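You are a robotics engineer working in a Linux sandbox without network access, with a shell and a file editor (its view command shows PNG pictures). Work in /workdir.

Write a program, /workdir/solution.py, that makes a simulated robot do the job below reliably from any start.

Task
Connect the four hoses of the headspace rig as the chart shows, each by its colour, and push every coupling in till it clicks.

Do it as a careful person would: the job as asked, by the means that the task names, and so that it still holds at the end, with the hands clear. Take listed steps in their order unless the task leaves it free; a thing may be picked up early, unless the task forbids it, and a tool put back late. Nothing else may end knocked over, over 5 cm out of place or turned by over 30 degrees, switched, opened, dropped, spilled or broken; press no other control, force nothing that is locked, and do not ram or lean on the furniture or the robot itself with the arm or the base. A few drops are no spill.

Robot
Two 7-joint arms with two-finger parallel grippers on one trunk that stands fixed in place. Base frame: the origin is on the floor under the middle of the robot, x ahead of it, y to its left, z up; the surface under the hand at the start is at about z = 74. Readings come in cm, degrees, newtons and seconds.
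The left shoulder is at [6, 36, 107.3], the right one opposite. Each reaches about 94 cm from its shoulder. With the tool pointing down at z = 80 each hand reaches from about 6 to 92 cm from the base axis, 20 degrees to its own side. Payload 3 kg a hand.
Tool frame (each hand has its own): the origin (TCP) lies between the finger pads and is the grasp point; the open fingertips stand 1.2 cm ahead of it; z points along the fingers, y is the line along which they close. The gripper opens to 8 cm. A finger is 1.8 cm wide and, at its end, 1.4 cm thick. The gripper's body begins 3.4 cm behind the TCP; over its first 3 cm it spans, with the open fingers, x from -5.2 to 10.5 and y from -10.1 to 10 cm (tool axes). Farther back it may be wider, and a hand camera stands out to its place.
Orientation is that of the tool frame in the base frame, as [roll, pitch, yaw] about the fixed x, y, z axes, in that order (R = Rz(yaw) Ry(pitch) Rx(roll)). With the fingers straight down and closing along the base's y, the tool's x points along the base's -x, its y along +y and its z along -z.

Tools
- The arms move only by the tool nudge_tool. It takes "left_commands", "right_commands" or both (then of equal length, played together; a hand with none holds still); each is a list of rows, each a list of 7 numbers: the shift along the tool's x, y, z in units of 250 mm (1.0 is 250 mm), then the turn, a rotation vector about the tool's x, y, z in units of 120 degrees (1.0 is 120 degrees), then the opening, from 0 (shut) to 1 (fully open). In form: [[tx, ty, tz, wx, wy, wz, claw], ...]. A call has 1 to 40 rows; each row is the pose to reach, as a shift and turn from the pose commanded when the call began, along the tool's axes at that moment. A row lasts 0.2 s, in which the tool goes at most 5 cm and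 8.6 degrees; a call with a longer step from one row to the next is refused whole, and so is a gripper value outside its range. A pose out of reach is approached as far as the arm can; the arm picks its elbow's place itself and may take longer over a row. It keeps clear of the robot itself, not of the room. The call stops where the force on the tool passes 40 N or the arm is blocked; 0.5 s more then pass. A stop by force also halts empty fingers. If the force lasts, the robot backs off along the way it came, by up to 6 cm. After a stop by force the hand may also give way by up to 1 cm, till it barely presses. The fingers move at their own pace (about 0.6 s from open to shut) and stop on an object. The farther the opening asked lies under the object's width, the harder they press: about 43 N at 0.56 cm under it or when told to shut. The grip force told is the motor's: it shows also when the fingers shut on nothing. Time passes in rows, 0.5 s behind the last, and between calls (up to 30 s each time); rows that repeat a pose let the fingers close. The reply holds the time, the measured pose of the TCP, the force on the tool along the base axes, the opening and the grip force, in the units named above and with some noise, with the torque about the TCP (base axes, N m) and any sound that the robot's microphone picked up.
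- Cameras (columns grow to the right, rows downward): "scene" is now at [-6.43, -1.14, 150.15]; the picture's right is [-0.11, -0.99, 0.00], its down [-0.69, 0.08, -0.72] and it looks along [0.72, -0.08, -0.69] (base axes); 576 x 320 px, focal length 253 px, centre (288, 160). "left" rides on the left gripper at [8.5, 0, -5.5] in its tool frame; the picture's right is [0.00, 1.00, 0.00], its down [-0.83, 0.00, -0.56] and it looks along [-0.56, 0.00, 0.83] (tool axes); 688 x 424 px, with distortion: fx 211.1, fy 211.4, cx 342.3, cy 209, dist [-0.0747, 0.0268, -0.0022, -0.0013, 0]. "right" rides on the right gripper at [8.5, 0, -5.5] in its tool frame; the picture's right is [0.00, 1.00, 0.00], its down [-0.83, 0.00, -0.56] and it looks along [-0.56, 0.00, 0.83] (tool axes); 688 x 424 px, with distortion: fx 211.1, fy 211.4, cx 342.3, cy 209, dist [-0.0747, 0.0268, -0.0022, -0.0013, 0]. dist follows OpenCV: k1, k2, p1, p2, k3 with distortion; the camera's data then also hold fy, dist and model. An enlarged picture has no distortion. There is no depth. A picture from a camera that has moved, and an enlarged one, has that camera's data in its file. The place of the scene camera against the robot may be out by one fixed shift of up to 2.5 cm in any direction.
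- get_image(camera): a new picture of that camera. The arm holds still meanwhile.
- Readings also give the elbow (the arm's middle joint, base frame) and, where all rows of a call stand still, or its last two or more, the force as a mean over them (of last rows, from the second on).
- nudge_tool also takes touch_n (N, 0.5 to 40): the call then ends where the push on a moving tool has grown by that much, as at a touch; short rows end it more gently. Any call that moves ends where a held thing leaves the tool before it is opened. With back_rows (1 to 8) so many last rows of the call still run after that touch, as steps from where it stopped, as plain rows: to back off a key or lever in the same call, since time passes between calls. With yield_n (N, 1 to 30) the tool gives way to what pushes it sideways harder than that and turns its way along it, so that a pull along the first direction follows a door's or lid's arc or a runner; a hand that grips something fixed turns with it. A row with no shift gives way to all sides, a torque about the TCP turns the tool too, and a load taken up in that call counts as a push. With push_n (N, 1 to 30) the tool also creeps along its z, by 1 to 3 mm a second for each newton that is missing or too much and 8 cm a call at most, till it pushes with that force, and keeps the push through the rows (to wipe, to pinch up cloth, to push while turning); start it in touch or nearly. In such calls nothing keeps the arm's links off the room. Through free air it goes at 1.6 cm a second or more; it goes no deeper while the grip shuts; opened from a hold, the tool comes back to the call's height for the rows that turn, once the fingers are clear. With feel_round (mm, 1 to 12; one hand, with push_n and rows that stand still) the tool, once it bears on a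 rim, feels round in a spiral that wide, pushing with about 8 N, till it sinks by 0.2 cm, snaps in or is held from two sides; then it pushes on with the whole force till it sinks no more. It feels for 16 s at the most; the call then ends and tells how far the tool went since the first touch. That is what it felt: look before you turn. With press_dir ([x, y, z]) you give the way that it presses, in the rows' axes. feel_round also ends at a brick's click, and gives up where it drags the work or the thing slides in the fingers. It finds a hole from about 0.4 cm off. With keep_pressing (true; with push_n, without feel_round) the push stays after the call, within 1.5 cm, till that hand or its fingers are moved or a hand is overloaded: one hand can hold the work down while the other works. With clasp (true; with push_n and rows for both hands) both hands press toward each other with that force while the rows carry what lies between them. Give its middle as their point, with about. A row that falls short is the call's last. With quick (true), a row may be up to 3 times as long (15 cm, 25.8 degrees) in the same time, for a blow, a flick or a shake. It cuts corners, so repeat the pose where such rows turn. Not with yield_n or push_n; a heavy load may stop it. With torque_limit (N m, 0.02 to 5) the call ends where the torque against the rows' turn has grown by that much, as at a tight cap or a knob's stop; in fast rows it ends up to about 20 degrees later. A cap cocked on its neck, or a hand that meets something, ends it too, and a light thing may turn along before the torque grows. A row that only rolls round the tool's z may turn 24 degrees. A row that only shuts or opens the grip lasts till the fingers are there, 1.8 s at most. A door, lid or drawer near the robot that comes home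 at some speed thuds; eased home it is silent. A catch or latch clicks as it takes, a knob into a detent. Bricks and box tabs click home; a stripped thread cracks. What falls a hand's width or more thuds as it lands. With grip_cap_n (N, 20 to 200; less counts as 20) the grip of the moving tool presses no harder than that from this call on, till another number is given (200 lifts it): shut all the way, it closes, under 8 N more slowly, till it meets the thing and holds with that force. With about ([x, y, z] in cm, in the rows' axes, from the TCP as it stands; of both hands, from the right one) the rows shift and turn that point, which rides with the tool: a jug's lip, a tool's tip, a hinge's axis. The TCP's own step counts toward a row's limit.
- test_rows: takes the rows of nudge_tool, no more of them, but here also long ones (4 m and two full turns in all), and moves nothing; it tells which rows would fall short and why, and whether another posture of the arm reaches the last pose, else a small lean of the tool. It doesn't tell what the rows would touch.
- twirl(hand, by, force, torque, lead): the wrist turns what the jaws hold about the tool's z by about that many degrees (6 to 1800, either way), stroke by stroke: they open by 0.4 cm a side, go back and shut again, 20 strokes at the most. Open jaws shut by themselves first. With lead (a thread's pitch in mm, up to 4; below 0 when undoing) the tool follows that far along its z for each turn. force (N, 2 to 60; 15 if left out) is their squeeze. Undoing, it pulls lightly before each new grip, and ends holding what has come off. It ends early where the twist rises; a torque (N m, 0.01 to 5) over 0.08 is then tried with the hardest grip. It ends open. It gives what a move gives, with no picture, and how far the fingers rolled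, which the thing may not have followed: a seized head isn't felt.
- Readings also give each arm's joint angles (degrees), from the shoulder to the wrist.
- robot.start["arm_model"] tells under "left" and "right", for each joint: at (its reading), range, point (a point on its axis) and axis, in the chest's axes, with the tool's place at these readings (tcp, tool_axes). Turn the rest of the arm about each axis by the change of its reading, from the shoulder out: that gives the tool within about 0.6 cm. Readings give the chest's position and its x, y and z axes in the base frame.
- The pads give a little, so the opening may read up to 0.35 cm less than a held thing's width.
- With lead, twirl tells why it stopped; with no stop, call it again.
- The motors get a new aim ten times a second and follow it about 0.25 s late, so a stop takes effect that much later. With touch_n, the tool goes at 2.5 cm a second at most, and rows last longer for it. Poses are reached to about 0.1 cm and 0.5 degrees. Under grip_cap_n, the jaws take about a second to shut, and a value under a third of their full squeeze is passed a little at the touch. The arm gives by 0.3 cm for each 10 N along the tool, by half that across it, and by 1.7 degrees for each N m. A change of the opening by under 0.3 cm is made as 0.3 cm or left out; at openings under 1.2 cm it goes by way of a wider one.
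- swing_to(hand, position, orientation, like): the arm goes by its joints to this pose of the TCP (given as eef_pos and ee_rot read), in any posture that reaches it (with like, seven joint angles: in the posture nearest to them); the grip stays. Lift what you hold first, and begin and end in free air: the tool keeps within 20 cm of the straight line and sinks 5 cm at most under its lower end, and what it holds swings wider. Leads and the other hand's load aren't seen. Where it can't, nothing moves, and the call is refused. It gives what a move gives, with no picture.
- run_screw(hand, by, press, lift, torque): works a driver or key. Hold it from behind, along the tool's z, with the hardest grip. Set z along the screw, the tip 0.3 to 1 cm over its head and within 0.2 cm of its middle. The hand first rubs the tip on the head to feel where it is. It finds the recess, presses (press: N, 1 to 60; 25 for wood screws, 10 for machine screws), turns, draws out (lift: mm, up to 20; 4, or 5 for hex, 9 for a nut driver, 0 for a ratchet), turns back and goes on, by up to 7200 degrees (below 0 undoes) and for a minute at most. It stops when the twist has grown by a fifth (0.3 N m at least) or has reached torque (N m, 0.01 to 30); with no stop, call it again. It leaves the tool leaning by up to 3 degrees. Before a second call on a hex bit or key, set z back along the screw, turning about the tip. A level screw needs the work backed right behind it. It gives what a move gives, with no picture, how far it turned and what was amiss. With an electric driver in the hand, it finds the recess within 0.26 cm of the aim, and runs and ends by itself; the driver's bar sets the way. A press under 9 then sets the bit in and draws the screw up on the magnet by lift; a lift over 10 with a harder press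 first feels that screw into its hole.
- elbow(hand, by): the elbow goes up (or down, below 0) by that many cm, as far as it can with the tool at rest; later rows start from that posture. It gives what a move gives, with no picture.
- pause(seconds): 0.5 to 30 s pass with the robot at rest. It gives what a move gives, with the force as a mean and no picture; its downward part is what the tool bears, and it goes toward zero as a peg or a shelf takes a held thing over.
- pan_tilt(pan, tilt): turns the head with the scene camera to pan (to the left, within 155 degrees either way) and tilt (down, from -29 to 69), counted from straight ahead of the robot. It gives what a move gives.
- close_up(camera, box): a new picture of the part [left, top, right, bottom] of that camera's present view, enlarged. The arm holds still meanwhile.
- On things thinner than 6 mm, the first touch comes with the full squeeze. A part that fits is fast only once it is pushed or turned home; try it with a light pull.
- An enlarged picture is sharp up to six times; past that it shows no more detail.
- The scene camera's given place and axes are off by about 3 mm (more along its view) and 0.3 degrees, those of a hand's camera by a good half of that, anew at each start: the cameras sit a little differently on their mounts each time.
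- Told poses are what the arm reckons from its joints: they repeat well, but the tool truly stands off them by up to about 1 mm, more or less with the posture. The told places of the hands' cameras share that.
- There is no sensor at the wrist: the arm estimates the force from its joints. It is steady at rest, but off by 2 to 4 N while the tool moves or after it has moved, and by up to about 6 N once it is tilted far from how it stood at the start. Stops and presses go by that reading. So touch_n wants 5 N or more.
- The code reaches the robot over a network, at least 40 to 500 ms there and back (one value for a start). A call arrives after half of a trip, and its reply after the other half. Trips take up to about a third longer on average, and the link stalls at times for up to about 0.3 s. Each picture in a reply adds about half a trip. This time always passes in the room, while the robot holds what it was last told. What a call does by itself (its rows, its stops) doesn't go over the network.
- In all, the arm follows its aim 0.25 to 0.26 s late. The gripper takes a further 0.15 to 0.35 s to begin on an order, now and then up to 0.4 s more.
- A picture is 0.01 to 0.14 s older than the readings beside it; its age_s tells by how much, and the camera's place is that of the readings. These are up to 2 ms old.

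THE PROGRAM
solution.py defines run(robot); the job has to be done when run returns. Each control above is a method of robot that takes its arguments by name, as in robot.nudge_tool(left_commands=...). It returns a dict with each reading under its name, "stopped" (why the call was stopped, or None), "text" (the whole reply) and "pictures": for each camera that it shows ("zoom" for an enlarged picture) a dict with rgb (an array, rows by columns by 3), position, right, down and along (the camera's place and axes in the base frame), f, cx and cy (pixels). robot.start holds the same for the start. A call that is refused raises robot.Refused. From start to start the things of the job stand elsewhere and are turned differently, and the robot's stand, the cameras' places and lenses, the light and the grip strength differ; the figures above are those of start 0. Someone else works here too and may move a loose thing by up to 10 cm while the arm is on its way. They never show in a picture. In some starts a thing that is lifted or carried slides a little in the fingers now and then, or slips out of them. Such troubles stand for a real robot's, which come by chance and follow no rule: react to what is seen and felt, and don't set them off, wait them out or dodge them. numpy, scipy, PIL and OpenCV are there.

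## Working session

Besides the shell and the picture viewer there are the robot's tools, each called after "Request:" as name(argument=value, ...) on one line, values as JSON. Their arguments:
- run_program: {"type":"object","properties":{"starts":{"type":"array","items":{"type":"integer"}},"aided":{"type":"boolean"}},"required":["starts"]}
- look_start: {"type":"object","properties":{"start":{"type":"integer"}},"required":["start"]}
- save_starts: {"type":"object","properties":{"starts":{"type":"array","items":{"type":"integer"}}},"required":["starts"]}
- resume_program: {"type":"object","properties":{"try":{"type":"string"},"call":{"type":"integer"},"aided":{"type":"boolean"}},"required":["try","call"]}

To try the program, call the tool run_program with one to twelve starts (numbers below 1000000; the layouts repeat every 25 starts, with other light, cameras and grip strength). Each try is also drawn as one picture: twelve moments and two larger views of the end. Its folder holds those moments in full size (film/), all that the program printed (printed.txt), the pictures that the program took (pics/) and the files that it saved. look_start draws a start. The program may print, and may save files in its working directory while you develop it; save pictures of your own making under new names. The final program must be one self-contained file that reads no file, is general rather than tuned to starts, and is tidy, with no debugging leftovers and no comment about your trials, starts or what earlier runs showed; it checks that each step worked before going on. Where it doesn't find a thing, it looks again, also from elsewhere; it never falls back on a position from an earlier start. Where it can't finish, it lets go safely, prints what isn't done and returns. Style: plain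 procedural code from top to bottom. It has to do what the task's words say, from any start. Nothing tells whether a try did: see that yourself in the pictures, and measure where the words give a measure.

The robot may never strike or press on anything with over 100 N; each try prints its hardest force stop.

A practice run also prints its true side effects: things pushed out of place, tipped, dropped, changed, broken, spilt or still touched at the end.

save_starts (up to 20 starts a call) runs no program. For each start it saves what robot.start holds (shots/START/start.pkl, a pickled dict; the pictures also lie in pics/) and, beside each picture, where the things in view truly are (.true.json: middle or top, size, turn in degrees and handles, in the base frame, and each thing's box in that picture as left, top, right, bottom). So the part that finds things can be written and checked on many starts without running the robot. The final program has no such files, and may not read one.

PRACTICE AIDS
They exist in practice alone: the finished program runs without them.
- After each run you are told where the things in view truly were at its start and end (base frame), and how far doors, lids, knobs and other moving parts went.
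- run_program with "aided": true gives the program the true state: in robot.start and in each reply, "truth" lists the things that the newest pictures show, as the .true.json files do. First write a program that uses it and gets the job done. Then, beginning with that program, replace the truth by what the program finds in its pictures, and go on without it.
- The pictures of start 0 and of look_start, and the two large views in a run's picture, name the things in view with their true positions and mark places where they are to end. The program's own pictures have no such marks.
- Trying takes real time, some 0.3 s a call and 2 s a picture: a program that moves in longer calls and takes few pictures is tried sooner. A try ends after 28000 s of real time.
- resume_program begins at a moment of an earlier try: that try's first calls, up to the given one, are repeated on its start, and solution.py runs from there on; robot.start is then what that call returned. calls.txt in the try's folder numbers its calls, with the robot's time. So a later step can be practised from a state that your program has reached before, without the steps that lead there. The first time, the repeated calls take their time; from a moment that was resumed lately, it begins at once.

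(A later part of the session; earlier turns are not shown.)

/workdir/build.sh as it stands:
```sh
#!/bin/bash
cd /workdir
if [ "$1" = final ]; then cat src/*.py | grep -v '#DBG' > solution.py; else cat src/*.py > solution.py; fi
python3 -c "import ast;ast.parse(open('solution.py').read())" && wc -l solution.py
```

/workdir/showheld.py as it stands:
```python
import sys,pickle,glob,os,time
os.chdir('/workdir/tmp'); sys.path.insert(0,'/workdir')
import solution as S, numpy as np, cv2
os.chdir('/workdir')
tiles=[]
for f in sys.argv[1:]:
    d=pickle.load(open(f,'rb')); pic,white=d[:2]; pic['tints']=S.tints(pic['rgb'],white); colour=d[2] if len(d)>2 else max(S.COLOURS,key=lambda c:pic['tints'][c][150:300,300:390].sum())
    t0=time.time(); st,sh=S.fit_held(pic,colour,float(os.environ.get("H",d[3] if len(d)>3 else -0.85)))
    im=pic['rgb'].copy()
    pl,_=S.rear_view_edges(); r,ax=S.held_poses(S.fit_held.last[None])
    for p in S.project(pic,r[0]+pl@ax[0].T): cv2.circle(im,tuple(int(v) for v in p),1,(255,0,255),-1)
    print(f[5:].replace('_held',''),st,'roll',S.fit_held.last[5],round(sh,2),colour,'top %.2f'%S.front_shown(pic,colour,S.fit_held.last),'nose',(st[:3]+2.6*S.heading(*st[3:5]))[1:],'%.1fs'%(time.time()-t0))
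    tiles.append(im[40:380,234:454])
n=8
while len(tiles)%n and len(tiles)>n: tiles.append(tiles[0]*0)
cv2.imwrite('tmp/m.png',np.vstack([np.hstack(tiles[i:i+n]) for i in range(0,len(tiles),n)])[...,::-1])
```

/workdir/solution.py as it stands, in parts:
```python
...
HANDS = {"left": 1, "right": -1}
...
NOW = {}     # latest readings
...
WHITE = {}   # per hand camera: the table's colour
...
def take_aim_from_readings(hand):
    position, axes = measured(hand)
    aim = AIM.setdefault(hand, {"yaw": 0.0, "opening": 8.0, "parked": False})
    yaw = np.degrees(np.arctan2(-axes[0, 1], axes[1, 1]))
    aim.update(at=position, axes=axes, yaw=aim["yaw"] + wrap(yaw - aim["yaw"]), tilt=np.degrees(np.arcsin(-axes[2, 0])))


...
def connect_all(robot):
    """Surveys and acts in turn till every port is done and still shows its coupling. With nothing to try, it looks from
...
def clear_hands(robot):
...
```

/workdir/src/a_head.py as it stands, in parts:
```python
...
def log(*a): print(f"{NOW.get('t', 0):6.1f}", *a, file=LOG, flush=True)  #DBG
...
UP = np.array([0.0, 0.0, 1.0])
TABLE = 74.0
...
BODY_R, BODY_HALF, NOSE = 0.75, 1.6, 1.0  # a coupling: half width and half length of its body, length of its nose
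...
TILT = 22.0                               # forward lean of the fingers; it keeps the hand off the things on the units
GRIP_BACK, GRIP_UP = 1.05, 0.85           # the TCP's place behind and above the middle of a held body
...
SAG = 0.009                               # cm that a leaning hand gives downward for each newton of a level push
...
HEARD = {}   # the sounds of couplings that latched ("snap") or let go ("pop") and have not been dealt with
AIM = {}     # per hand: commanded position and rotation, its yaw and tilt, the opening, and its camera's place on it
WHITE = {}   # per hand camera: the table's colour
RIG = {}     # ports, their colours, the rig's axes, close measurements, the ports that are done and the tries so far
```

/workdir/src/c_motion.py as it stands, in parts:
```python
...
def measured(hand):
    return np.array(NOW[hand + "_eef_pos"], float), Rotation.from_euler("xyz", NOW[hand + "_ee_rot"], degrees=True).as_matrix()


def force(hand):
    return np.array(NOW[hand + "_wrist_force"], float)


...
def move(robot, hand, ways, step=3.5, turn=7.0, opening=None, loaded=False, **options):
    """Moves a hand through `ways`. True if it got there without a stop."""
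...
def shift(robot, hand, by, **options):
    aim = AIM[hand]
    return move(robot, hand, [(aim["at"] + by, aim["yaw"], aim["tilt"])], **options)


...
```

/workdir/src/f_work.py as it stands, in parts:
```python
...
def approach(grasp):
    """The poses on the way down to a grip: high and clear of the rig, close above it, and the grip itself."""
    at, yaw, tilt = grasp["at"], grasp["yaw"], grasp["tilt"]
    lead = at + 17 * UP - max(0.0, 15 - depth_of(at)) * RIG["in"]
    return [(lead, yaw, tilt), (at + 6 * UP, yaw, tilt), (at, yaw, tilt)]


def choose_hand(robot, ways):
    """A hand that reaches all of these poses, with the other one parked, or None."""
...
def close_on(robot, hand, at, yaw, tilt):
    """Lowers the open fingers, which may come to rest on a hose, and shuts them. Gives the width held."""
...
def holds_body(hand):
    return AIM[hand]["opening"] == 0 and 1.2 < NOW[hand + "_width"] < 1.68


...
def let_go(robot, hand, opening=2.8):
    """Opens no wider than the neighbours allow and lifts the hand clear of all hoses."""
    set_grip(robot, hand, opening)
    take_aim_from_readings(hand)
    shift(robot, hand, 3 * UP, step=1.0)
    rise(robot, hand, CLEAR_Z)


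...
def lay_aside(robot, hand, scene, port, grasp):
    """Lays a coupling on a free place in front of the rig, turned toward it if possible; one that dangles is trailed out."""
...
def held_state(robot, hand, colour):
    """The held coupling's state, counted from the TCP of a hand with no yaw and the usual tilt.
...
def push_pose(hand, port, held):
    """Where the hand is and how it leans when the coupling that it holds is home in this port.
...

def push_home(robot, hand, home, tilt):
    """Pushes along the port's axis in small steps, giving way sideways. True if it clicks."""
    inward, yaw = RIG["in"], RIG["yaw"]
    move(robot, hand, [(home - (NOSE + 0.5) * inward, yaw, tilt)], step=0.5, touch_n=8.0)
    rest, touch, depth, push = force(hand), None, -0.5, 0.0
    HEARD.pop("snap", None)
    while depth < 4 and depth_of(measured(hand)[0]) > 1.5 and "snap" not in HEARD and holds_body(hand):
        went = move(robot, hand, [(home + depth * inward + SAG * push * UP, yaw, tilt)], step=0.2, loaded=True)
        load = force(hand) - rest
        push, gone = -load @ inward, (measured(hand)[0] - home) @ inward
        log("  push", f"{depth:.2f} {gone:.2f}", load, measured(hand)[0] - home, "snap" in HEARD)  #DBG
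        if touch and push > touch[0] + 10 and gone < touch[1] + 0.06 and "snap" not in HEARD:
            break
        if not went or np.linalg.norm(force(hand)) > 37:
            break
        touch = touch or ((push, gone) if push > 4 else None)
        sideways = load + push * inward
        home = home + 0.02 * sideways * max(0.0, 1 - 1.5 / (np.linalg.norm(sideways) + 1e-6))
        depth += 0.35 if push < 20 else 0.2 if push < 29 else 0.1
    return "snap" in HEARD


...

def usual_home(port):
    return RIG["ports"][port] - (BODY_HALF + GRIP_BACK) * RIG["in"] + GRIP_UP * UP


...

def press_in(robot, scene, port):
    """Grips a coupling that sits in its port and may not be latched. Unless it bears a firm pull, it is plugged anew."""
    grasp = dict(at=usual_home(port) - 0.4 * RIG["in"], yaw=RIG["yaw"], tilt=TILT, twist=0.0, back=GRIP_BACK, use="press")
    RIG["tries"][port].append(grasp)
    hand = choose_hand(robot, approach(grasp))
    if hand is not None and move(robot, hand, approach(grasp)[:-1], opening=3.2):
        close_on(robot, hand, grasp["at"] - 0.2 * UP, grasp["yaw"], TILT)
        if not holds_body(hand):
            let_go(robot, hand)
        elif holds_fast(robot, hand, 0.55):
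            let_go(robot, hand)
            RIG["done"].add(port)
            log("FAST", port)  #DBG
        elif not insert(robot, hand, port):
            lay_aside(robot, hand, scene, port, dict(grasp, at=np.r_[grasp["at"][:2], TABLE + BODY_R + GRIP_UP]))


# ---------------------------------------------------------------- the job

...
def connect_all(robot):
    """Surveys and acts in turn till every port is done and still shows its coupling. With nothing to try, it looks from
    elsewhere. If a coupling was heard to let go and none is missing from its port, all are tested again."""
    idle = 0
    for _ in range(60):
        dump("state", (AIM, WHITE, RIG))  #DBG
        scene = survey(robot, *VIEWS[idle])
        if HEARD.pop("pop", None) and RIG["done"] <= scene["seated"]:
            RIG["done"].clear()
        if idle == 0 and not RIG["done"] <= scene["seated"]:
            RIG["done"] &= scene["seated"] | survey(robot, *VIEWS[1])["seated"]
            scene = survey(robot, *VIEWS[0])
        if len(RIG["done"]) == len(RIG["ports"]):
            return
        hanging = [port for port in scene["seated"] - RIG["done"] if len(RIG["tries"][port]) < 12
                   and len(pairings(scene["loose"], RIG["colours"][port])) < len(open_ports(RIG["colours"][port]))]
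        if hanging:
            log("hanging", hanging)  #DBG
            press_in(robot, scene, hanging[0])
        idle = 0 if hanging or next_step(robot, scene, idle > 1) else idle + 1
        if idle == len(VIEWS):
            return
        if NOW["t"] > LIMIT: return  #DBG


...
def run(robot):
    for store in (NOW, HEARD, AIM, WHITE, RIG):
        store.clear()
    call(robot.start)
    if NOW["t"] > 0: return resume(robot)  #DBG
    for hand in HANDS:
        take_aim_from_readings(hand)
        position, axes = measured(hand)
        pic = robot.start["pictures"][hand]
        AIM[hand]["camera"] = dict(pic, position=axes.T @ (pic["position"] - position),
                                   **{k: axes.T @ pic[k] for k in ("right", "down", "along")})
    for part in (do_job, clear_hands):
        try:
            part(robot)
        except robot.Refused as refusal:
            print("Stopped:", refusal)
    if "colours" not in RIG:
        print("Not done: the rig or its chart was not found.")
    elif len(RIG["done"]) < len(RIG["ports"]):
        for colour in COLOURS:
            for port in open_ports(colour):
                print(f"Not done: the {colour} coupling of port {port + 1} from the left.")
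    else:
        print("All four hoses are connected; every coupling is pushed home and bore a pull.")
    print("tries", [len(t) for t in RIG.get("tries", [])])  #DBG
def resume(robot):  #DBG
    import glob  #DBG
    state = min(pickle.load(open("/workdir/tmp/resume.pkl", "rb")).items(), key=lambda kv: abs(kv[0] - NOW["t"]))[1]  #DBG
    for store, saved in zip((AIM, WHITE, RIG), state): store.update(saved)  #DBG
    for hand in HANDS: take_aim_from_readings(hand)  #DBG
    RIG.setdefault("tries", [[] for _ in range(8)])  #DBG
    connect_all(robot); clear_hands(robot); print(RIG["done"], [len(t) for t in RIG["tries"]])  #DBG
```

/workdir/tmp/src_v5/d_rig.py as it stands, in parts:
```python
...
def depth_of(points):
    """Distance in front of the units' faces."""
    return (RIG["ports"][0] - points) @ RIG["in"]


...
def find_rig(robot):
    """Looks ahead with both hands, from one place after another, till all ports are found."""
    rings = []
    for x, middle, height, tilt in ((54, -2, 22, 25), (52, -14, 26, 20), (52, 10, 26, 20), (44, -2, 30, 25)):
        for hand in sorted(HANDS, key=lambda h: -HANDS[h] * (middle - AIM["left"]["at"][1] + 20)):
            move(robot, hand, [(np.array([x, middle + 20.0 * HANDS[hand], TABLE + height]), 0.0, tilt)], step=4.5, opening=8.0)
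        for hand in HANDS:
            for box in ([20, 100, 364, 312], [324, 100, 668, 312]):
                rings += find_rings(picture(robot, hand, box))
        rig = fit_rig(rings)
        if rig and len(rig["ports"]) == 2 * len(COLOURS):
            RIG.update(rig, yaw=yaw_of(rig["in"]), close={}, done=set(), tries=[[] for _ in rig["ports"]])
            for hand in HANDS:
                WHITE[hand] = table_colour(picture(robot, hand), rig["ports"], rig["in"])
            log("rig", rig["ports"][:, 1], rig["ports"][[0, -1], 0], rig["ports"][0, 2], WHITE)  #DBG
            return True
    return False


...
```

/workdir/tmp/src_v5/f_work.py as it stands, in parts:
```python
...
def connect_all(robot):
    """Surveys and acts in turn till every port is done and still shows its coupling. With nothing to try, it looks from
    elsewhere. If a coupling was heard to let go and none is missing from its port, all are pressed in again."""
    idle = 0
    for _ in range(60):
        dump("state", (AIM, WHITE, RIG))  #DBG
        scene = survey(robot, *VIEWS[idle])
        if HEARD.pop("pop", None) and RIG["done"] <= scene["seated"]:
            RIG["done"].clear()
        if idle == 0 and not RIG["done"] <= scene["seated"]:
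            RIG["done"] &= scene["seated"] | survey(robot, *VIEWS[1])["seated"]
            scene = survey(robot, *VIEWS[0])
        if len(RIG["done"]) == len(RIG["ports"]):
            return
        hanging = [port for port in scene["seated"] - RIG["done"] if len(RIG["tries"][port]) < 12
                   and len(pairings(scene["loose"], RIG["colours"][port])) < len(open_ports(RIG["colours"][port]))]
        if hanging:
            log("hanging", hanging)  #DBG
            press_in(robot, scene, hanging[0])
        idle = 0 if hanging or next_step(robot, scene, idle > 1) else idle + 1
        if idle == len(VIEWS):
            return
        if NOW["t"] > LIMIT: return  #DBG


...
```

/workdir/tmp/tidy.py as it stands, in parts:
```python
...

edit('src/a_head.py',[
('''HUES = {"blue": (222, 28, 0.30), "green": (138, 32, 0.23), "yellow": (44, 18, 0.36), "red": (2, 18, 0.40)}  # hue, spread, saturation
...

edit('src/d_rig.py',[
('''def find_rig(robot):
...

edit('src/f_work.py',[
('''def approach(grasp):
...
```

Request:
resume_program(try="032_start152", call=336, aided=true)

```text
start 152: the program ran to its end; ended at 724 s after 24 calls; force stops 1, the hardest at 40 N; side effects: none; picture: runs/034_start152/film.png
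truly, at the start (base frame, cm): blue hose middle [52.7, -17.9, 74.4]; blue hose coupling middle [65.5, -19.3, 74.7], turned -119.0 degrees; blue hose coupling middle [60.6, -28.1, 74.7], turned -119.0 degrees; green hose middle [58.3, 14.5, 74.4]; green hose coupling middle [71.0, 16.1, 74.7], turned -105.0 degrees; green hose coupling middle [68.3, 6.5, 74.7], turned -105.0 degrees; yellow hose middle [52.2, -1.0, 74.4]; yellow hose coupling middle [65.0, -1.9, 74.7], turned -117.0 degrees; yellow hose coupling middle [60.5, -10.8, 74.7], turned -117.0 degrees; red hose middle [46.2, -32.8, 74.4]; red hose coupling middle [58.9, -34.7, 74.7], turned -121.0 degrees; red hose coupling middle [53.7, -43.2, 74.7], turned -121.0 degrees
truly, at the end (base frame, cm): blue hose middle [63.0, 7.8, 76.1]; blue hose coupling middle [74.4, 15.3, 78.2], turned -89.0 degrees; blue hose coupling middle [74.4, 0.0, 78.2], turned -91.0 degrees; green hose middle [63.9, -1.1, 77.3]; green hose coupling middle [73.9, -11.7, 78.1], turned -89.0 degrees; green hose coupling middle [74.3, 9.6, 78.1], turned -88.0 degrees; yellow hose middle [63.5, -27.9, 76.5]; yellow hose coupling middle [74.4, -17.3, 78.2], turned -90.0 degrees; yellow hose coupling middle [74.3, -38.7, 78.2], turned -91.0 degrees; red hose middle [62.9, -36.5, 76.2]; red hose coupling middle [74.4, -29.0, 78.2], turned -90.0 degrees; red hose coupling middle [74.4, -44.3, 78.2], turned -91.0 degrees; leather sleeve middle [55.0, -67.5, 75.8], turned -90.0 degrees; square flacon middle [65.0, -66.5, 78.5], turned -90.0 degrees; gold shoulder plate middle [52.0, -75.5, 74.6], turned -90.0 degrees; blue neck insert middle [61.0, -75.5, 74.7], turned -90.0 degrees
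{0, 1, 2, 3, 4, 5, 6, 7} [1, 1, 2, 3, 1, 1, 1, 1]
```

```bash
cd /workdir && cut -c1-200 $(ls -d runs/*_start152 | tail -1)/log.txt
```

```text
 682.6   seats left [0.85 0.81 0.85 1.   0.96 1.   1.   1.  ]
 682.6   seats right [1.   1.   1.   0.96 0.78 1.   1.   1.  ]
 682.6 survey  under ['ry'] seated {0, 1, 2, 3, 4, 5, 6, 7}
 682.6 hanging [3]
 697.5 grip 1.45 [ 72.53 -11.73  78.61] [-1.9  1.6 -0.5]
 698.6   pull 0.55 0.05 [-1.9  1.6 -0.5] [13.5  4.9  0. ]
 710.6 FAST 3
 715.6   seats left [0.85 0.81 0.89 1.   0.96 1.   1.   1.  ]
 715.6   seats right [1.   1.   1.   0.93 0.78 1.   1.   1.  ]
 715.6 survey  under ['gb', 'ry'] seated {0, 1, 2, 3, 4, 5, 6, 7}
```

```bash
cd /workdir && python3 - <<'E'
def sub(path, old, new):
    s=open(path).read()
    assert s.count(old)==1, (path, old, s.count(old))
    open(path,'w').write(s.replace(old,new))
s=open('src/f_work.py').read()
a=s.index('def push_home'); b=s.index('def usual_home')
s=s[:a]+'''def push_home(robot, hand, home, tilt, entered):
    """Pushes along the port's axis in small steps, giving way sideways. True if it clicks.
    Unless the nose has entered already, the push ends early where it meets the hard face instead of the port."""
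    inward = RIG["in"]
    rest, touch, depth, push = force(hand), None, -0.5, 0.0
    HEARD.pop("snap", None)
    while depth < 4 and depth_of(measured(hand)[0]) > 1.5 and "snap" not in HEARD and holds_body(hand):
        went = move(robot, hand, [(home + depth * inward + SAG * push * UP, RIG["yaw"], tilt)], step=0.2, loaded=True)
        load = force(hand) - rest
        push, gone = -load @ inward, (measured(hand)[0] - home) @ inward
        log("  push", f"{depth:.2f} {gone:.2f}", load, measured(hand)[0] - home, "snap" in HEARD)  #DBG
        on_face = not entered and touch and push > touch[0] + 10 and gone < touch[1] + 0.06
        if on_face or not went or np.linalg.norm(force(hand)) > 37:
            break
        touch = touch or ((push, gone) if push > 4 else None)
        sideways = load + push * inward
        home = home + 0.02 * sideways * max(0.0, 1 - 1.5 / (np.linalg.norm(sideways) + 1e-6))
        depth += 0.35 if push < 20 else 0.2 if push < 29 else 0.1
    return "snap" in HEARD


def leave_in(robot, hand, port, clicked, pull):
    """Draws the hand back by `pull`. If the coupling stays, it is let go, and is done only if it has clicked.
    False if it follows the hand, which then takes it right out."""
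    start = measured(hand)[0]
    move(robot, hand, [(start - pull * RIG["in"], RIG["yaw"], AIM[hand]["tilt"])], step=0.4, loaded=True)
    log("  pull", pull, f"{(start - measured(hand)[0]) @ RIG['in']:.2f}", force(hand))  #DBG
    if holds_body(hand) and (start - measured(hand)[0]) @ RIG["in"] < 0.1 + 0.2 * pull:
        let_go(robot, hand)
        if clicked:
            RIG["done"].add(port)
        log("DONE" if clicked else "STUCK", port)  #DBG
        return True
    shift(robot, hand, -2.2 * RIG["in"], step=0.5, touch_n=15.0)
    HEARD.pop("pop", None)
    return False


def insert(robot, hand, port):
    """Pushes the held coupling into the port in front of it, aiming a little differently after each miss.
    True if it stays there; one that sticks without a click is left for a fresh grip."""
    for aside, above in ((0, 0), (0, 0), (0, 0.25), (0, -0.25), (0.25, 0), (-0.25, 0)):
        held = held_state(robot, hand, RIG["colours"][port])
        pose = None if held is None else push_pose(hand, port, held)
        if pose is None:
            return False
        home, tilt = pose[0] + aside * RIG["side"] + above * UP, pose[1]
        move(robot, hand, [(home - (NOSE + 0.5) * RIG["in"], RIG["yaw"], tilt)], step=0.5, touch_n=8.0)
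        if leave_in(robot, hand, port, push_home(robot, hand, home, tilt, False), 0.3):
            return True
    return False


'''+s[b:]
a=s.index('def press_in'); b=s.index('# ---------------------------------------------------------------- the job')
s=s[:a]+'''def press_in(robot, scene, port):
    """Grips a coupling that sits in its port and pushes it home. One that has never clicked is drawn out and plugged anew."""
    grasp = dict(at=usual_home(port) - 0.4 * RIG["in"], yaw=RIG["yaw"], tilt=TILT, twist=0.0, back=GRIP_BACK, use="press")
    RIG["tries"][port].append(grasp)
    hand = choose_hand(robot, approach(grasp))
    if hand is None or not move(robot, hand, approach(grasp)[:-1], opening=3.2):
        return
    close_on(robot, hand, grasp["at"] - 0.2 * UP, grasp["yaw"], TILT)
    if not holds_body(hand):
        let_go(robot, hand)
        return
    clicked = push_home(robot, hand, measured(hand)[0] + 0.8 * RIG["in"], TILT, True) or port in RIG["doubted"]
    if not (leave_in(robot, hand, port, clicked, 0.3 if clicked else 1.0) or insert(robot, hand, port)):
        lay_aside(robot, hand, scene, port, dict(grasp, at=np.r_[grasp["at"][:2], TABLE + BODY_R + GRIP_UP]))
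    RIG["doubted"].discard(port)


'''+s[b:]
open('src/f_work.py','w').write(s)
sub('src/f_work.py','''all are tested again."""''','''all are pressed in again."""''')
sub('src/f_work.py','''            RIG["done"].clear()
''','''            RIG.update(doubted=RIG["doubted"] | RIG["done"], done=set())
''')
sub('src/f_work.py','''    RIG.setdefault("tries", [[] for _ in range(8)])  #DBG
''','''    RIG.setdefault("doubted", set())  #DBG
''')
sub('src/f_work.py','''every coupling is pushed home and bore a pull.''','''every coupling clicked home and bore a light pull.''')
sub('src/d_rig.py','''done=set(), tries''','''done=set(), doubted=set(), tries''')
sub('src/a_head.py','''the ports that are done and the tries so far''','''the ports that are done or doubted, the tries so far''')
E
./build.sh; cp tmp/r152.pkl tmp/resume.pkl
```

```text
1411 solution.py
```

Request:
resume_program(try="032_start152", call=336, aided=true)

```text
start 152: the program ran to its end; ended at 732 s after 31 calls; force stops 0; side effects: none; picture: runs/035_start152/film.png
truly, at the start (base frame, cm): blue hose middle [52.7, -17.9, 74.4]; blue hose coupling middle [65.5, -19.3, 74.7], turned -119.0 degrees; blue hose coupling middle [60.6, -28.1, 74.7], turned -119.0 degrees; green hose middle [58.3, 14.5, 74.4]; green hose coupling middle [71.0, 16.1, 74.7], turned -105.0 degrees; green hose coupling middle [68.3, 6.5, 74.7], turned -105.0 degrees; yellow hose middle [52.2, -1.0, 74.4]; yellow hose coupling middle [65.0, -1.9, 74.7], turned -117.0 degrees; yellow hose coupling middle [60.5, -10.8, 74.7], turned -117.0 degrees; red hose middle [46.2, -32.8, 74.4]; red hose coupling middle [58.9, -34.7, 74.7], turned -121.0 degrees; red hose coupling middle [53.7, -43.2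, 74.7], turned -121.0 degrees
truly, at the end (base frame, cm): blue hose middle [63.0, 7.8, 76.1]; blue hose coupling middle [74.4, 15.3, 78.2], turned -89.0 degrees; blue hose coupling middle [74.4, 0.0, 78.2], turned -91.0 degrees; green hose middle [64.0, -1.2, 77.2]; green hose coupling middle [74.3, -11.7, 78.1], turned -87.0 degrees; green hose coupling middle [74.3, 9.6, 78.1], turned -88.0 degrees; yellow hose middle [63.5, -27.9, 76.5]; yellow hose coupling middle [74.4, -17.3, 78.2], turned -90.0 degrees; yellow hose coupling middle [74.3, -38.7, 78.2], turned -91.0 degrees; red hose middle [62.9, -36.5, 76.2]; red hose coupling middle [74.4, -29.0, 78.2], turned -90.0 degrees; red hose coupling middle [74.4, -44.3, 78.2], turned -91.0 degrees; leather sleeve middle [55.0, -67.5, 75.8], turned -90.0 degrees; square flacon middle [65.0, -66.5, 78.5], turned -90.0 degrees; gold shoulder plate middle [52.0, -75.5, 74.6], turned -90.0 degrees; blue neck insert middle [61.0, -75.5, 74.7], turned -90.0 degrees
{0, 1, 2, 3, 4, 5, 6, 7} [1, 1, 2, 3, 1, 1, 1, 1]
```

```bash
cd /workdir && cut -c1-200 $(ls -d runs/*_start152 | tail -1)/log.txt; cp tmp/r166.pkl tmp/resume.pkl
```

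```text
 683.4   seats left [0.85 0.81 0.85 1.   0.96 1.   1.   1.  ]
 683.4   seats right [1.   1.   1.   0.93 0.78 1.   1.   1.  ]
 683.4 survey  under ['ry', 'gb'] seated {0, 1, 2, 3, 4, 5, 6, 7}
 683.4 hanging [3]
 698.8 grip 1.45 [ 72.52 -11.76  78.65] [-0.4  1.4 -1.1]
 700.0   push -0.50 -0.79 [-8.9 -0.8  2. ] [-0.79  0.01  0.  ] False
 701.2   push -0.15 -0.77 [-20.   -1.3   1.4] [-0.77  0.07 -0.03] False
 702.3   push 0.20 -0.67 [-26.   -0.7   1.3] [-0.67  0.06 -0.13] False
 703.5   push 0.40 -0.56 [-27.   -2.3   3.4] [-0.56  0.1  -0.1 ] False
 704.7   push 0.60 -0.56 [-31.6  -2.3   2.8] [-0.56  0.13 -0.13] False
 705.6   push 0.70 -0.55 [-34.3  -2.4   3.3] [-0.55  0.17 -0.16] False
 706.6 ['heard: snap']
 706.6   push 0.80 -0.25 [-32.3  -0.2   3.8] [-0.25  0.15 -0.17] True
 708.2   pull 0.3 0.00 [5.5 4.1 0.9]
 719.9 DONE 3
 724.9   seats left [0.85 0.81 0.93 0.96 0.96 1.   1.   1.  ]
 724.9   seats right [1.   1.   1.   0.96 0.78 1.   1.   1.  ]
 724.9 survey  under ['ry'] seated {0, 1, 2, 3, 4, 5, 6, 7}
```

Request:
resume_program(try="032_start166", call=432, aided=true)

```text
start 166: the program ran to its end; ended at 788 s after 29 calls; force stops 0; side effects: none; picture: runs/036_start166/film.png
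truly, at the start (base frame, cm): blue hose middle [57.5, -10.1, 74.6]; blue hose coupling middle [64.5, 1.2, 74.7], turned -54.0 degrees; blue hose coupling middle [69.4, -7.0, 74.8], turned -50.0 degrees; green hose middle [58.8, 30.2, 74.4]; green hose coupling middle [70.2, 36.2, 74.7], turned -85.0 degrees; green hose coupling middle [71.1, 26.2, 74.7], turned -85.0 degrees; yellow hose middle [56.3, 17.7, 74.4]; yellow hose coupling middle [69.1, 19.4, 74.7], turned -105.0 degrees; yellow hose coupling middle [66.4, 9.7, 74.7], turned -105.0 degrees; red hose middle [58.2, -21.6, 74.6]; red hose coupling middle [70.8, -20.2, 74.7], turned -106.0 degrees; red hose coupling middle [68.3, -29.7, 74.7], turned -105.0 degrees
truly, at the end (base frame, cm): blue hose middle [63.7, 24.6, 76.7]; blue hose coupling middle [74.4, 35.2, 78.2], turned -88.0 degrees; blue hose coupling middle [74.3, 20.0, 78.1], turned -90.0 degrees; green hose middle [64.1, 18.4, 77.2]; green hose coupling middle [74.3, 8.3, 78.1], turned -86.0 degrees; green hose coupling middle [74.3, 29.6, 78.2], turned -87.0 degrees; yellow hose middle [63.5, -8.0, 76.5]; yellow hose coupling middle [74.3, 2.7, 78.2], turned -90.0 degrees; yellow hose coupling middle [74.3, -18.7, 78.2], turned -90.0 degrees; red hose middle [63.1, -15.8, 76.1]; red hose coupling middle [74.4, -9.0, 78.2], turned -90.0 degrees; red hose coupling middle [74.4, -24.3, 78.2], turned -91.0 degrees; gold shoulder plate middle [52.0, -55.5, 74.6], turned -90.0 degrees; leather sleeve middle [55.0, -47.5, 75.8], turned -90.0 degrees; blue neck insert middle [61.0, -55.5, 74.7], turned -90.0 degrees; square flacon middle [65.0, -46.5, 78.5], turned -90.0 degrees
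{0, 1, 2, 3, 4, 5, 6, 7} [1, 2, 1, 3, 1, 2, 3, 1]
```

```bash
cd /workdir && cut -c1-200 $(ls -d runs/*_start166 | tail -1)/log.txt
```

```text
 747.8   seats left [0.89 0.89 1.   1.   1.   1.   1.   1.  ]
 747.8   seats right [0.89 0.78 0.93 1.   0.93 0.93 1.   1.  ]
 747.8 survey  under ['gb', 'ry', 'bg'] seated {0, 1, 2, 3, 4, 5, 6, 7}
 747.8 hanging [3]
 759.5 grip 1.4 [72.59  8.13 78.94] [-0.4  1.3 -1.3]
 760.5   push -0.50 -0.80 [-9.6 -1.1  2.2] [-0.8   0.02  0.01] False
 761.4   push -0.15 -0.79 [-17.9   0.2   2.4] [-0.79  0.03  0.01] False
 762.4   push 0.20 -0.60 [-21.4  -0.3   1.3] [-0.6   0.05  0.  ] False
 763.3   push 0.40 -0.44 [-26.8   0.8   3.1] [-0.44  0.07 -0.04] False
 764.3 ['heard: snap']
 764.3   push 0.60 -0.35 [-28.8   1.5   1.8] [-0.35  0.04 -0.05] True
 765.7   pull 0.3 0.02 [ 9.4 -2.7 -1.7]
 777.1 DONE 3
 781.8   seats left [0.89 0.85 1.   1.   1.   1.   1.   1.  ]
 781.8   seats right [0.89 0.81 0.93 0.93 0.96 0.96 1.   1.  ]
 781.8 survey  under ['gb', 'ry', 'bg'] seated {0, 1, 2, 3, 4, 5, 6, 7}
```

```bash
cd /workdir && python3 - <<'E'
def sub(path, old, new):
    s=open(path).read()
    assert s.count(old)==1, (path, old, s.count(old))
    open(path,'w').write(s.replace(old,new))
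f='src/f_work.py'
sub(f,'''def push_home(robot, hand, home, tilt, entered):
    """Pushes along the port's axis in small steps, giving way sideways. True if it clicks.''','''def push_home(robot, hand, port, home, tilt, entered):
    """Pushes along the port's axis in small steps, giving way sideways, till it clicks.''')
sub(f,'''    return "snap" in HEARD
''','''    if "snap" in HEARD:
        RIG["clicked"].add(port)
''')
sub(f,'def leave_in(robot, hand, port, clicked, pull):','def leave_in(robot, hand, port, pull):')
sub(f,'''        if clicked:
            RIG["done"].add(port)
        log("DONE" if clicked else "STUCK", port)  #DBG
''','''        RIG["done"] |= RIG["clicked"] & {port}
        log("DONE" if port in RIG["done"] else "STUCK", port)  #DBG
''')
sub(f,'''        held = held_state(robot, hand, RIG["colours"][port])
''','''        RIG["clicked"].discard(port)
        held = held_state(robot, hand, RIG["colours"][port])
''')
sub(f,'''        if leave_in(robot, hand, port, push_home(robot, hand, home, tilt, False), 0.3):
''','''        push_home(robot, hand, port, home, tilt, entered=False)
        if leave_in(robot, hand, port, 0.3):
''')
sub(f,'''    clicked = push_home(robot, hand, measured(hand)[0] + 0.8 * RIG["in"], TILT, True) or port in RIG["doubted"]
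    if not (leave_in(robot, hand, port, clicked, 0.3 if clicked else 1.0) or insert(robot, hand, port)):
''','''    push_home(robot, hand, port, measured(hand)[0] + 0.8 * RIG["in"], TILT, entered=True)
    if not (leave_in(robot, hand, port, 0.3 if port in RIG["clicked"] else 1.0) or insert(robot, hand, port)):
''')
sub(f,'''    RIG["doubted"].discard(port)
''','')
sub(f,'''One that has never clicked is drawn out and plugged anew."""''','''One that gives no click is drawn out and plugged anew."""''')
sub(f,'''            RIG.update(doubted=RIG["doubted"] | RIG["done"], done=set())
''','''            RIG["done"].clear()
''')
sub(f,'''    RIG.setdefault("doubted", set())  #DBG
''','''    RIG.setdefault("clicked", set(RIG["done"]))  #DBG
''')
sub('src/d_rig.py','''done=set(), doubted=set(), tries''','''clicked=set(), done=set(), tries''')
sub('src/a_head.py','''the ports that are done or doubted, the tries so far''','''the ports that clicked or are done, the tries so far''')
E
./build.sh; cp tmp/r166.pkl tmp/resume.pkl
```

```text
1412 solution.py
```

Request:
resume_program(try="032_start166", call=371, aided=true)

```text
start 166: the program ran to its end; ended at 738 s after 51 calls; force stops 0; side effects: none; picture: runs/037_start166/film.png
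truly, at the start (base frame, cm): blue hose middle [57.5, -10.1, 74.6]; blue hose coupling middle [64.5, 1.2, 74.7], turned -54.0 degrees; blue hose coupling middle [69.4, -7.0, 74.8], turned -50.0 degrees; green hose middle [58.8, 30.2, 74.4]; green hose coupling middle [70.2, 36.2, 74.7], turned -85.0 degrees; green hose coupling middle [71.1, 26.2, 74.7], turned -85.0 degrees; yellow hose middle [56.3, 17.7, 74.4]; yellow hose coupling middle [69.1, 19.4, 74.7], turned -105.0 degrees; yellow hose coupling middle [66.4, 9.7, 74.7], turned -105.0 degrees; red hose middle [58.2, -21.6, 74.6]; red hose coupling middle [70.8, -20.2, 74.7], turned -106.0 degrees; red hose coupling middle [68.3, -29.7, 74.7], turned -105.0 degrees
truly, at the end (base frame, cm): blue hose middle [63.7, 24.7, 76.6]; blue hose coupling middle [74.4, 35.2, 78.2], turned -88.0 degrees; blue hose coupling middle [74.3, 20.0, 78.2], turned -90.0 degrees; green hose middle [64.4, 18.4, 77.4]; green hose coupling middle [74.3, 8.3, 78.2], turned -90.0 degrees; green hose coupling middle [74.3, 29.6, 78.2], turned -87.0 degrees; yellow hose middle [63.5, -8.0, 76.5]; yellow hose coupling middle [74.3, 2.7, 78.2], turned -90.0 degrees; yellow hose coupling middle [74.3, -18.7, 78.2], turned -90.0 degrees; red hose middle [63.1, -15.8, 76.1]; red hose coupling middle [74.4, -9.0, 78.2], turned -90.0 degrees; red hose coupling middle [74.4, -24.3, 78.2], turned -91.0 degrees; gold shoulder plate middle [52.0, -55.5, 74.6], turned -90.0 degrees; leather sleeve middle [55.0, -47.5, 75.8], turned -90.0 degrees; blue neck insert middle [61.0, -55.5, 74.7], turned -90.0 degrees; square flacon middle [65.0, -46.5, 78.5], turned -90.0 degrees
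{0, 1, 2, 3, 4, 5, 6, 7} [1, 2, 1, 2, 1, 2, 3, 1]
```

```bash
cd /workdir && d=$(ls -d runs/*_start166 | tail -1); grep -v seats $d/log.txt | cut -c1-200; python3 showheld.py $d/d*held*.pkl
```

```text
 663.4 survey  under ['gb', 'ry'] seated {0, 1, 2, 4, 5, 6, 7}
 663.4 order [] [1, 2, 1, 1, 1, 2, 3, 1]
 666.5 survey  under ['gb', 'ry'] seated {0, 1, 2, 4, 5, 6, 7}
 666.5 order [] [1, 2, 1, 1, 1, 2, 3, 1]
 671.5 survey g(67,38,19)0.7 under ['gb', 'ry'] seated {0, 1, 2, 5, 6, 7}
 671.5 order ['g3', 'g3'] [1, 2, 1, 1, 1, 2, 3, 1]
 677.1 inspect green [66.91 38.19 74.76 24.   -0.54] [([67.0, 38.2, 74.8], 20.0, 90), ([74.3, 29.6, 78.3], 2.0, 88)]
 677.1 options port 3 plug(1.3,y24,f1.8,10.0) lift(4.0,y13,f2.0,4.6) lift(7.0,y22,f2.6,4.2)
 677.1 try port 3 plug 1.3 [65.72 37.66 75.6 ] 24
 677.1 hand left True
 682.7 port left 3 [75.89  8.26 78.17] [75.64  8.25 78.24]
 686.3   sight [66.8  38.   74.84 19.99 -0.05] 0.86 0.21
 686.3 above [66.8  38.   74.84 19.99 -0.05] 0.86
 691.7 grip 1.46 [65.79 37.53 75.63] [ 0.3 -0.8 -1. ]
 708.8 held [ 1.22  0.06 -0.8  -0.38  1.4 ] 0.63 w 1.46 tcp [70.05  8.04 79.02]
 708.8   overhang 0.79 depth 2.60
 712.7   push -0.50 -0.65 [-7.4  1.7  0.8] [-0.65  0.01 -0.01] False
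 713.7   push -0.15 -0.53 [-14.3   2.5   2.1] [-0.53 -0.01  0.01] False
 714.6   push 0.20 -0.39 [-20.5   2.9   2.8] [-0.39 -0.04  0.  ] False
 715.6   push 0.40 -0.19 [-20.6   3.    0.4] [-0.19 -0.07 -0.02] False
 716.5 ['heard: snap']
 716.5   push 0.60 -0.10 [-23.1   2.5   0.7] [-0.1  -0.1  -0.02] True
 717.7   pull 0.3 -0.12 [ 7.4 -2.1 -4.5]
 728.6 DONE 3
 732.7 survey  under ['gb', 'bg', 'ry'] seated {0, 1, 2, 3, 4, 5, 6, 7}
037_start166/d0708.80_left.pkl [ 1.22  0.06 -0.8  -0.38  1.4 ] roll 17.0 0.63 green top 1.00 nose [ 0.05 -0.73] 0.9s
```

```bash
cd /workdir && awk '$2>680 && $2<697' runs/032_start166/calls.txt; cat >> solution.py <<'E'

def resume(robot):
    state = min(pickle.load(open("/workdir/tmp/resume.pkl", "rb")).items(), key=lambda kv: abs(kv[0] - NOW["t"]))[1]
    for store, saved in zip((AIM, WHITE, RIG), state): store.update(saved)
    for hand in HANDS: take_aim_from_readings(hand)
    RIG.setdefault("clicked", set(RIG["done"]))
    AIM["left"].update(opening=0, parked=False)
    RIG["tries"][3].append({"use": "plug", "at": np.zeros(3)})
    RIG["close"]["left", 3] = np.array([75.87, 8.27, 78.2])
    print(insert(robot, "left", 3))
    connect_all(robot); clear_hands(robot); print(RIG["done"], [len(t) for t in RIG["tries"]])
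E
```

```text
394 681.9 s nudge_tool
395 692.3 s nudge_tool
396 692.4 s close_up
397 695.1 s nudge_tool
398 696.8 s nudge_tool
```

Request:
resume_program(try="032_start166", call=395, aided=true)

```text
start 166: the program ran to its end; ended at 724 s after 19 calls; force stops 0; side effects: none; picture: runs/038_start166/film.png
truly, at the start (base frame, cm): blue hose middle [57.5, -10.1, 74.6]; blue hose coupling middle [64.5, 1.2, 74.7], turned -54.0 degrees; blue hose coupling middle [69.4, -7.0, 74.8], turned -50.0 degrees; green hose middle [58.8, 30.2, 74.4]; green hose coupling middle [70.2, 36.2, 74.7], turned -85.0 degrees; green hose coupling middle [71.1, 26.2, 74.7], turned -85.0 degrees; yellow hose middle [56.3, 17.7, 74.4]; yellow hose coupling middle [69.1, 19.4, 74.7], turned -105.0 degrees; yellow hose coupling middle [66.4, 9.7, 74.7], turned -105.0 degrees; red hose middle [58.2, -21.6, 74.6]; red hose coupling middle [70.8, -20.2, 74.7], turned -106.0 degrees; red hose coupling middle [68.3, -29.7, 74.7], turned -105.0 degrees
truly, at the end (base frame, cm): blue hose middle [63.7, 24.6, 76.7]; blue hose coupling middle [74.4, 35.2, 78.2], turned -88.0 degrees; blue hose coupling middle [74.3, 20.0, 78.1], turned -90.0 degrees; green hose middle [64.1, 18.4, 77.3]; green hose coupling middle [74.3, 8.3, 78.1], turned -87.0 degrees; green hose coupling middle [74.3, 29.6, 78.2], turned -87.0 degrees; yellow hose middle [63.5, -8.0, 76.5]; yellow hose coupling middle [74.3, 2.7, 78.2], turned -90.0 degrees; yellow hose coupling middle [74.3, -18.7, 78.2], turned -90.0 degrees; red hose middle [63.1, -15.8, 76.1]; red hose coupling middle [74.4, -9.0, 78.2], turned -90.0 degrees; red hose coupling middle [74.4, -24.3, 78.2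], turned -91.0 degrees; gold shoulder plate middle [52.0, -55.5, 74.6], turned -90.0 degrees; leather sleeve middle [55.0, -47.5, 75.8], turned -90.0 degrees; blue neck insert middle [61.0, -55.5, 74.7], turned -90.0 degrees; square flacon middle [65.0, -46.5, 78.5], turned -90.0 degrees
True
{0, 1, 2, 3, 4, 5, 6, 7} [1, 2, 1, 2, 1, 2, 3, 1]
```

```bash
cd /workdir && d=$(ls -d runs/*_start166 | tail -1); grep -v seats $d/log.txt | cut -c1-200; ./build.sh; sed -i 's/im\[40:380,234:454\]/im[:,194:494]/' showheld.py; python3 showheld.py $d/d*held*.pkl
```

```text
 692.3 held [ 0.51  0.02  0.56 -2.62  1.4 ] 0.48 w 1.48 tcp [69.93  7.96 79.14]
 692.3 held [ 1.16  0.08  0.63 -0.38  5.  ] 0.53 w 1.48 tcp [69.93  7.96 79.14]
 692.3   overhang 1.17 depth 2.58
 692.3   overhang 0.99 depth 2.55
 697.6   push -0.50 -0.68 [-5.9  0.9  1.3] [-0.68  0.03 -0.04] False
 698.6   push -0.15 -0.52 [-11.9   1.7   3.2] [-0.52  0.04 -0.05] False
 699.5   push 0.20 -0.41 [-17.5   1.2   2.2] [-0.41  0.   -0.08] False
 700.5 ['heard: snap']
 700.5   push 0.55 -0.05 [-19.4   3.    0.6] [-0.05 -0.01 -0.09] True
 701.6   pull 0.3 -0.05 [13.7 -4.2 -3.9]
 713.2 DONE 3
 717.9 survey  under ['gb', 'bg', 'ry'] seated {0, 1, 2, 3, 4, 5, 6, 7}
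1412 solution.py
038_start166/d0692.30_left.pkl [ 0.51  0.02  0.56 -2.62  1.4 ] roll -2.0 0.48 green top 1.00 nose [-0.1   0.62] 1.0s
038_start166/d0692.31_left.pkl [ 1.16  0.08  0.63 -0.38  5.  ] roll 0.0 0.53 green top 0.58 nose [0.06 0.85] 0.9s
```

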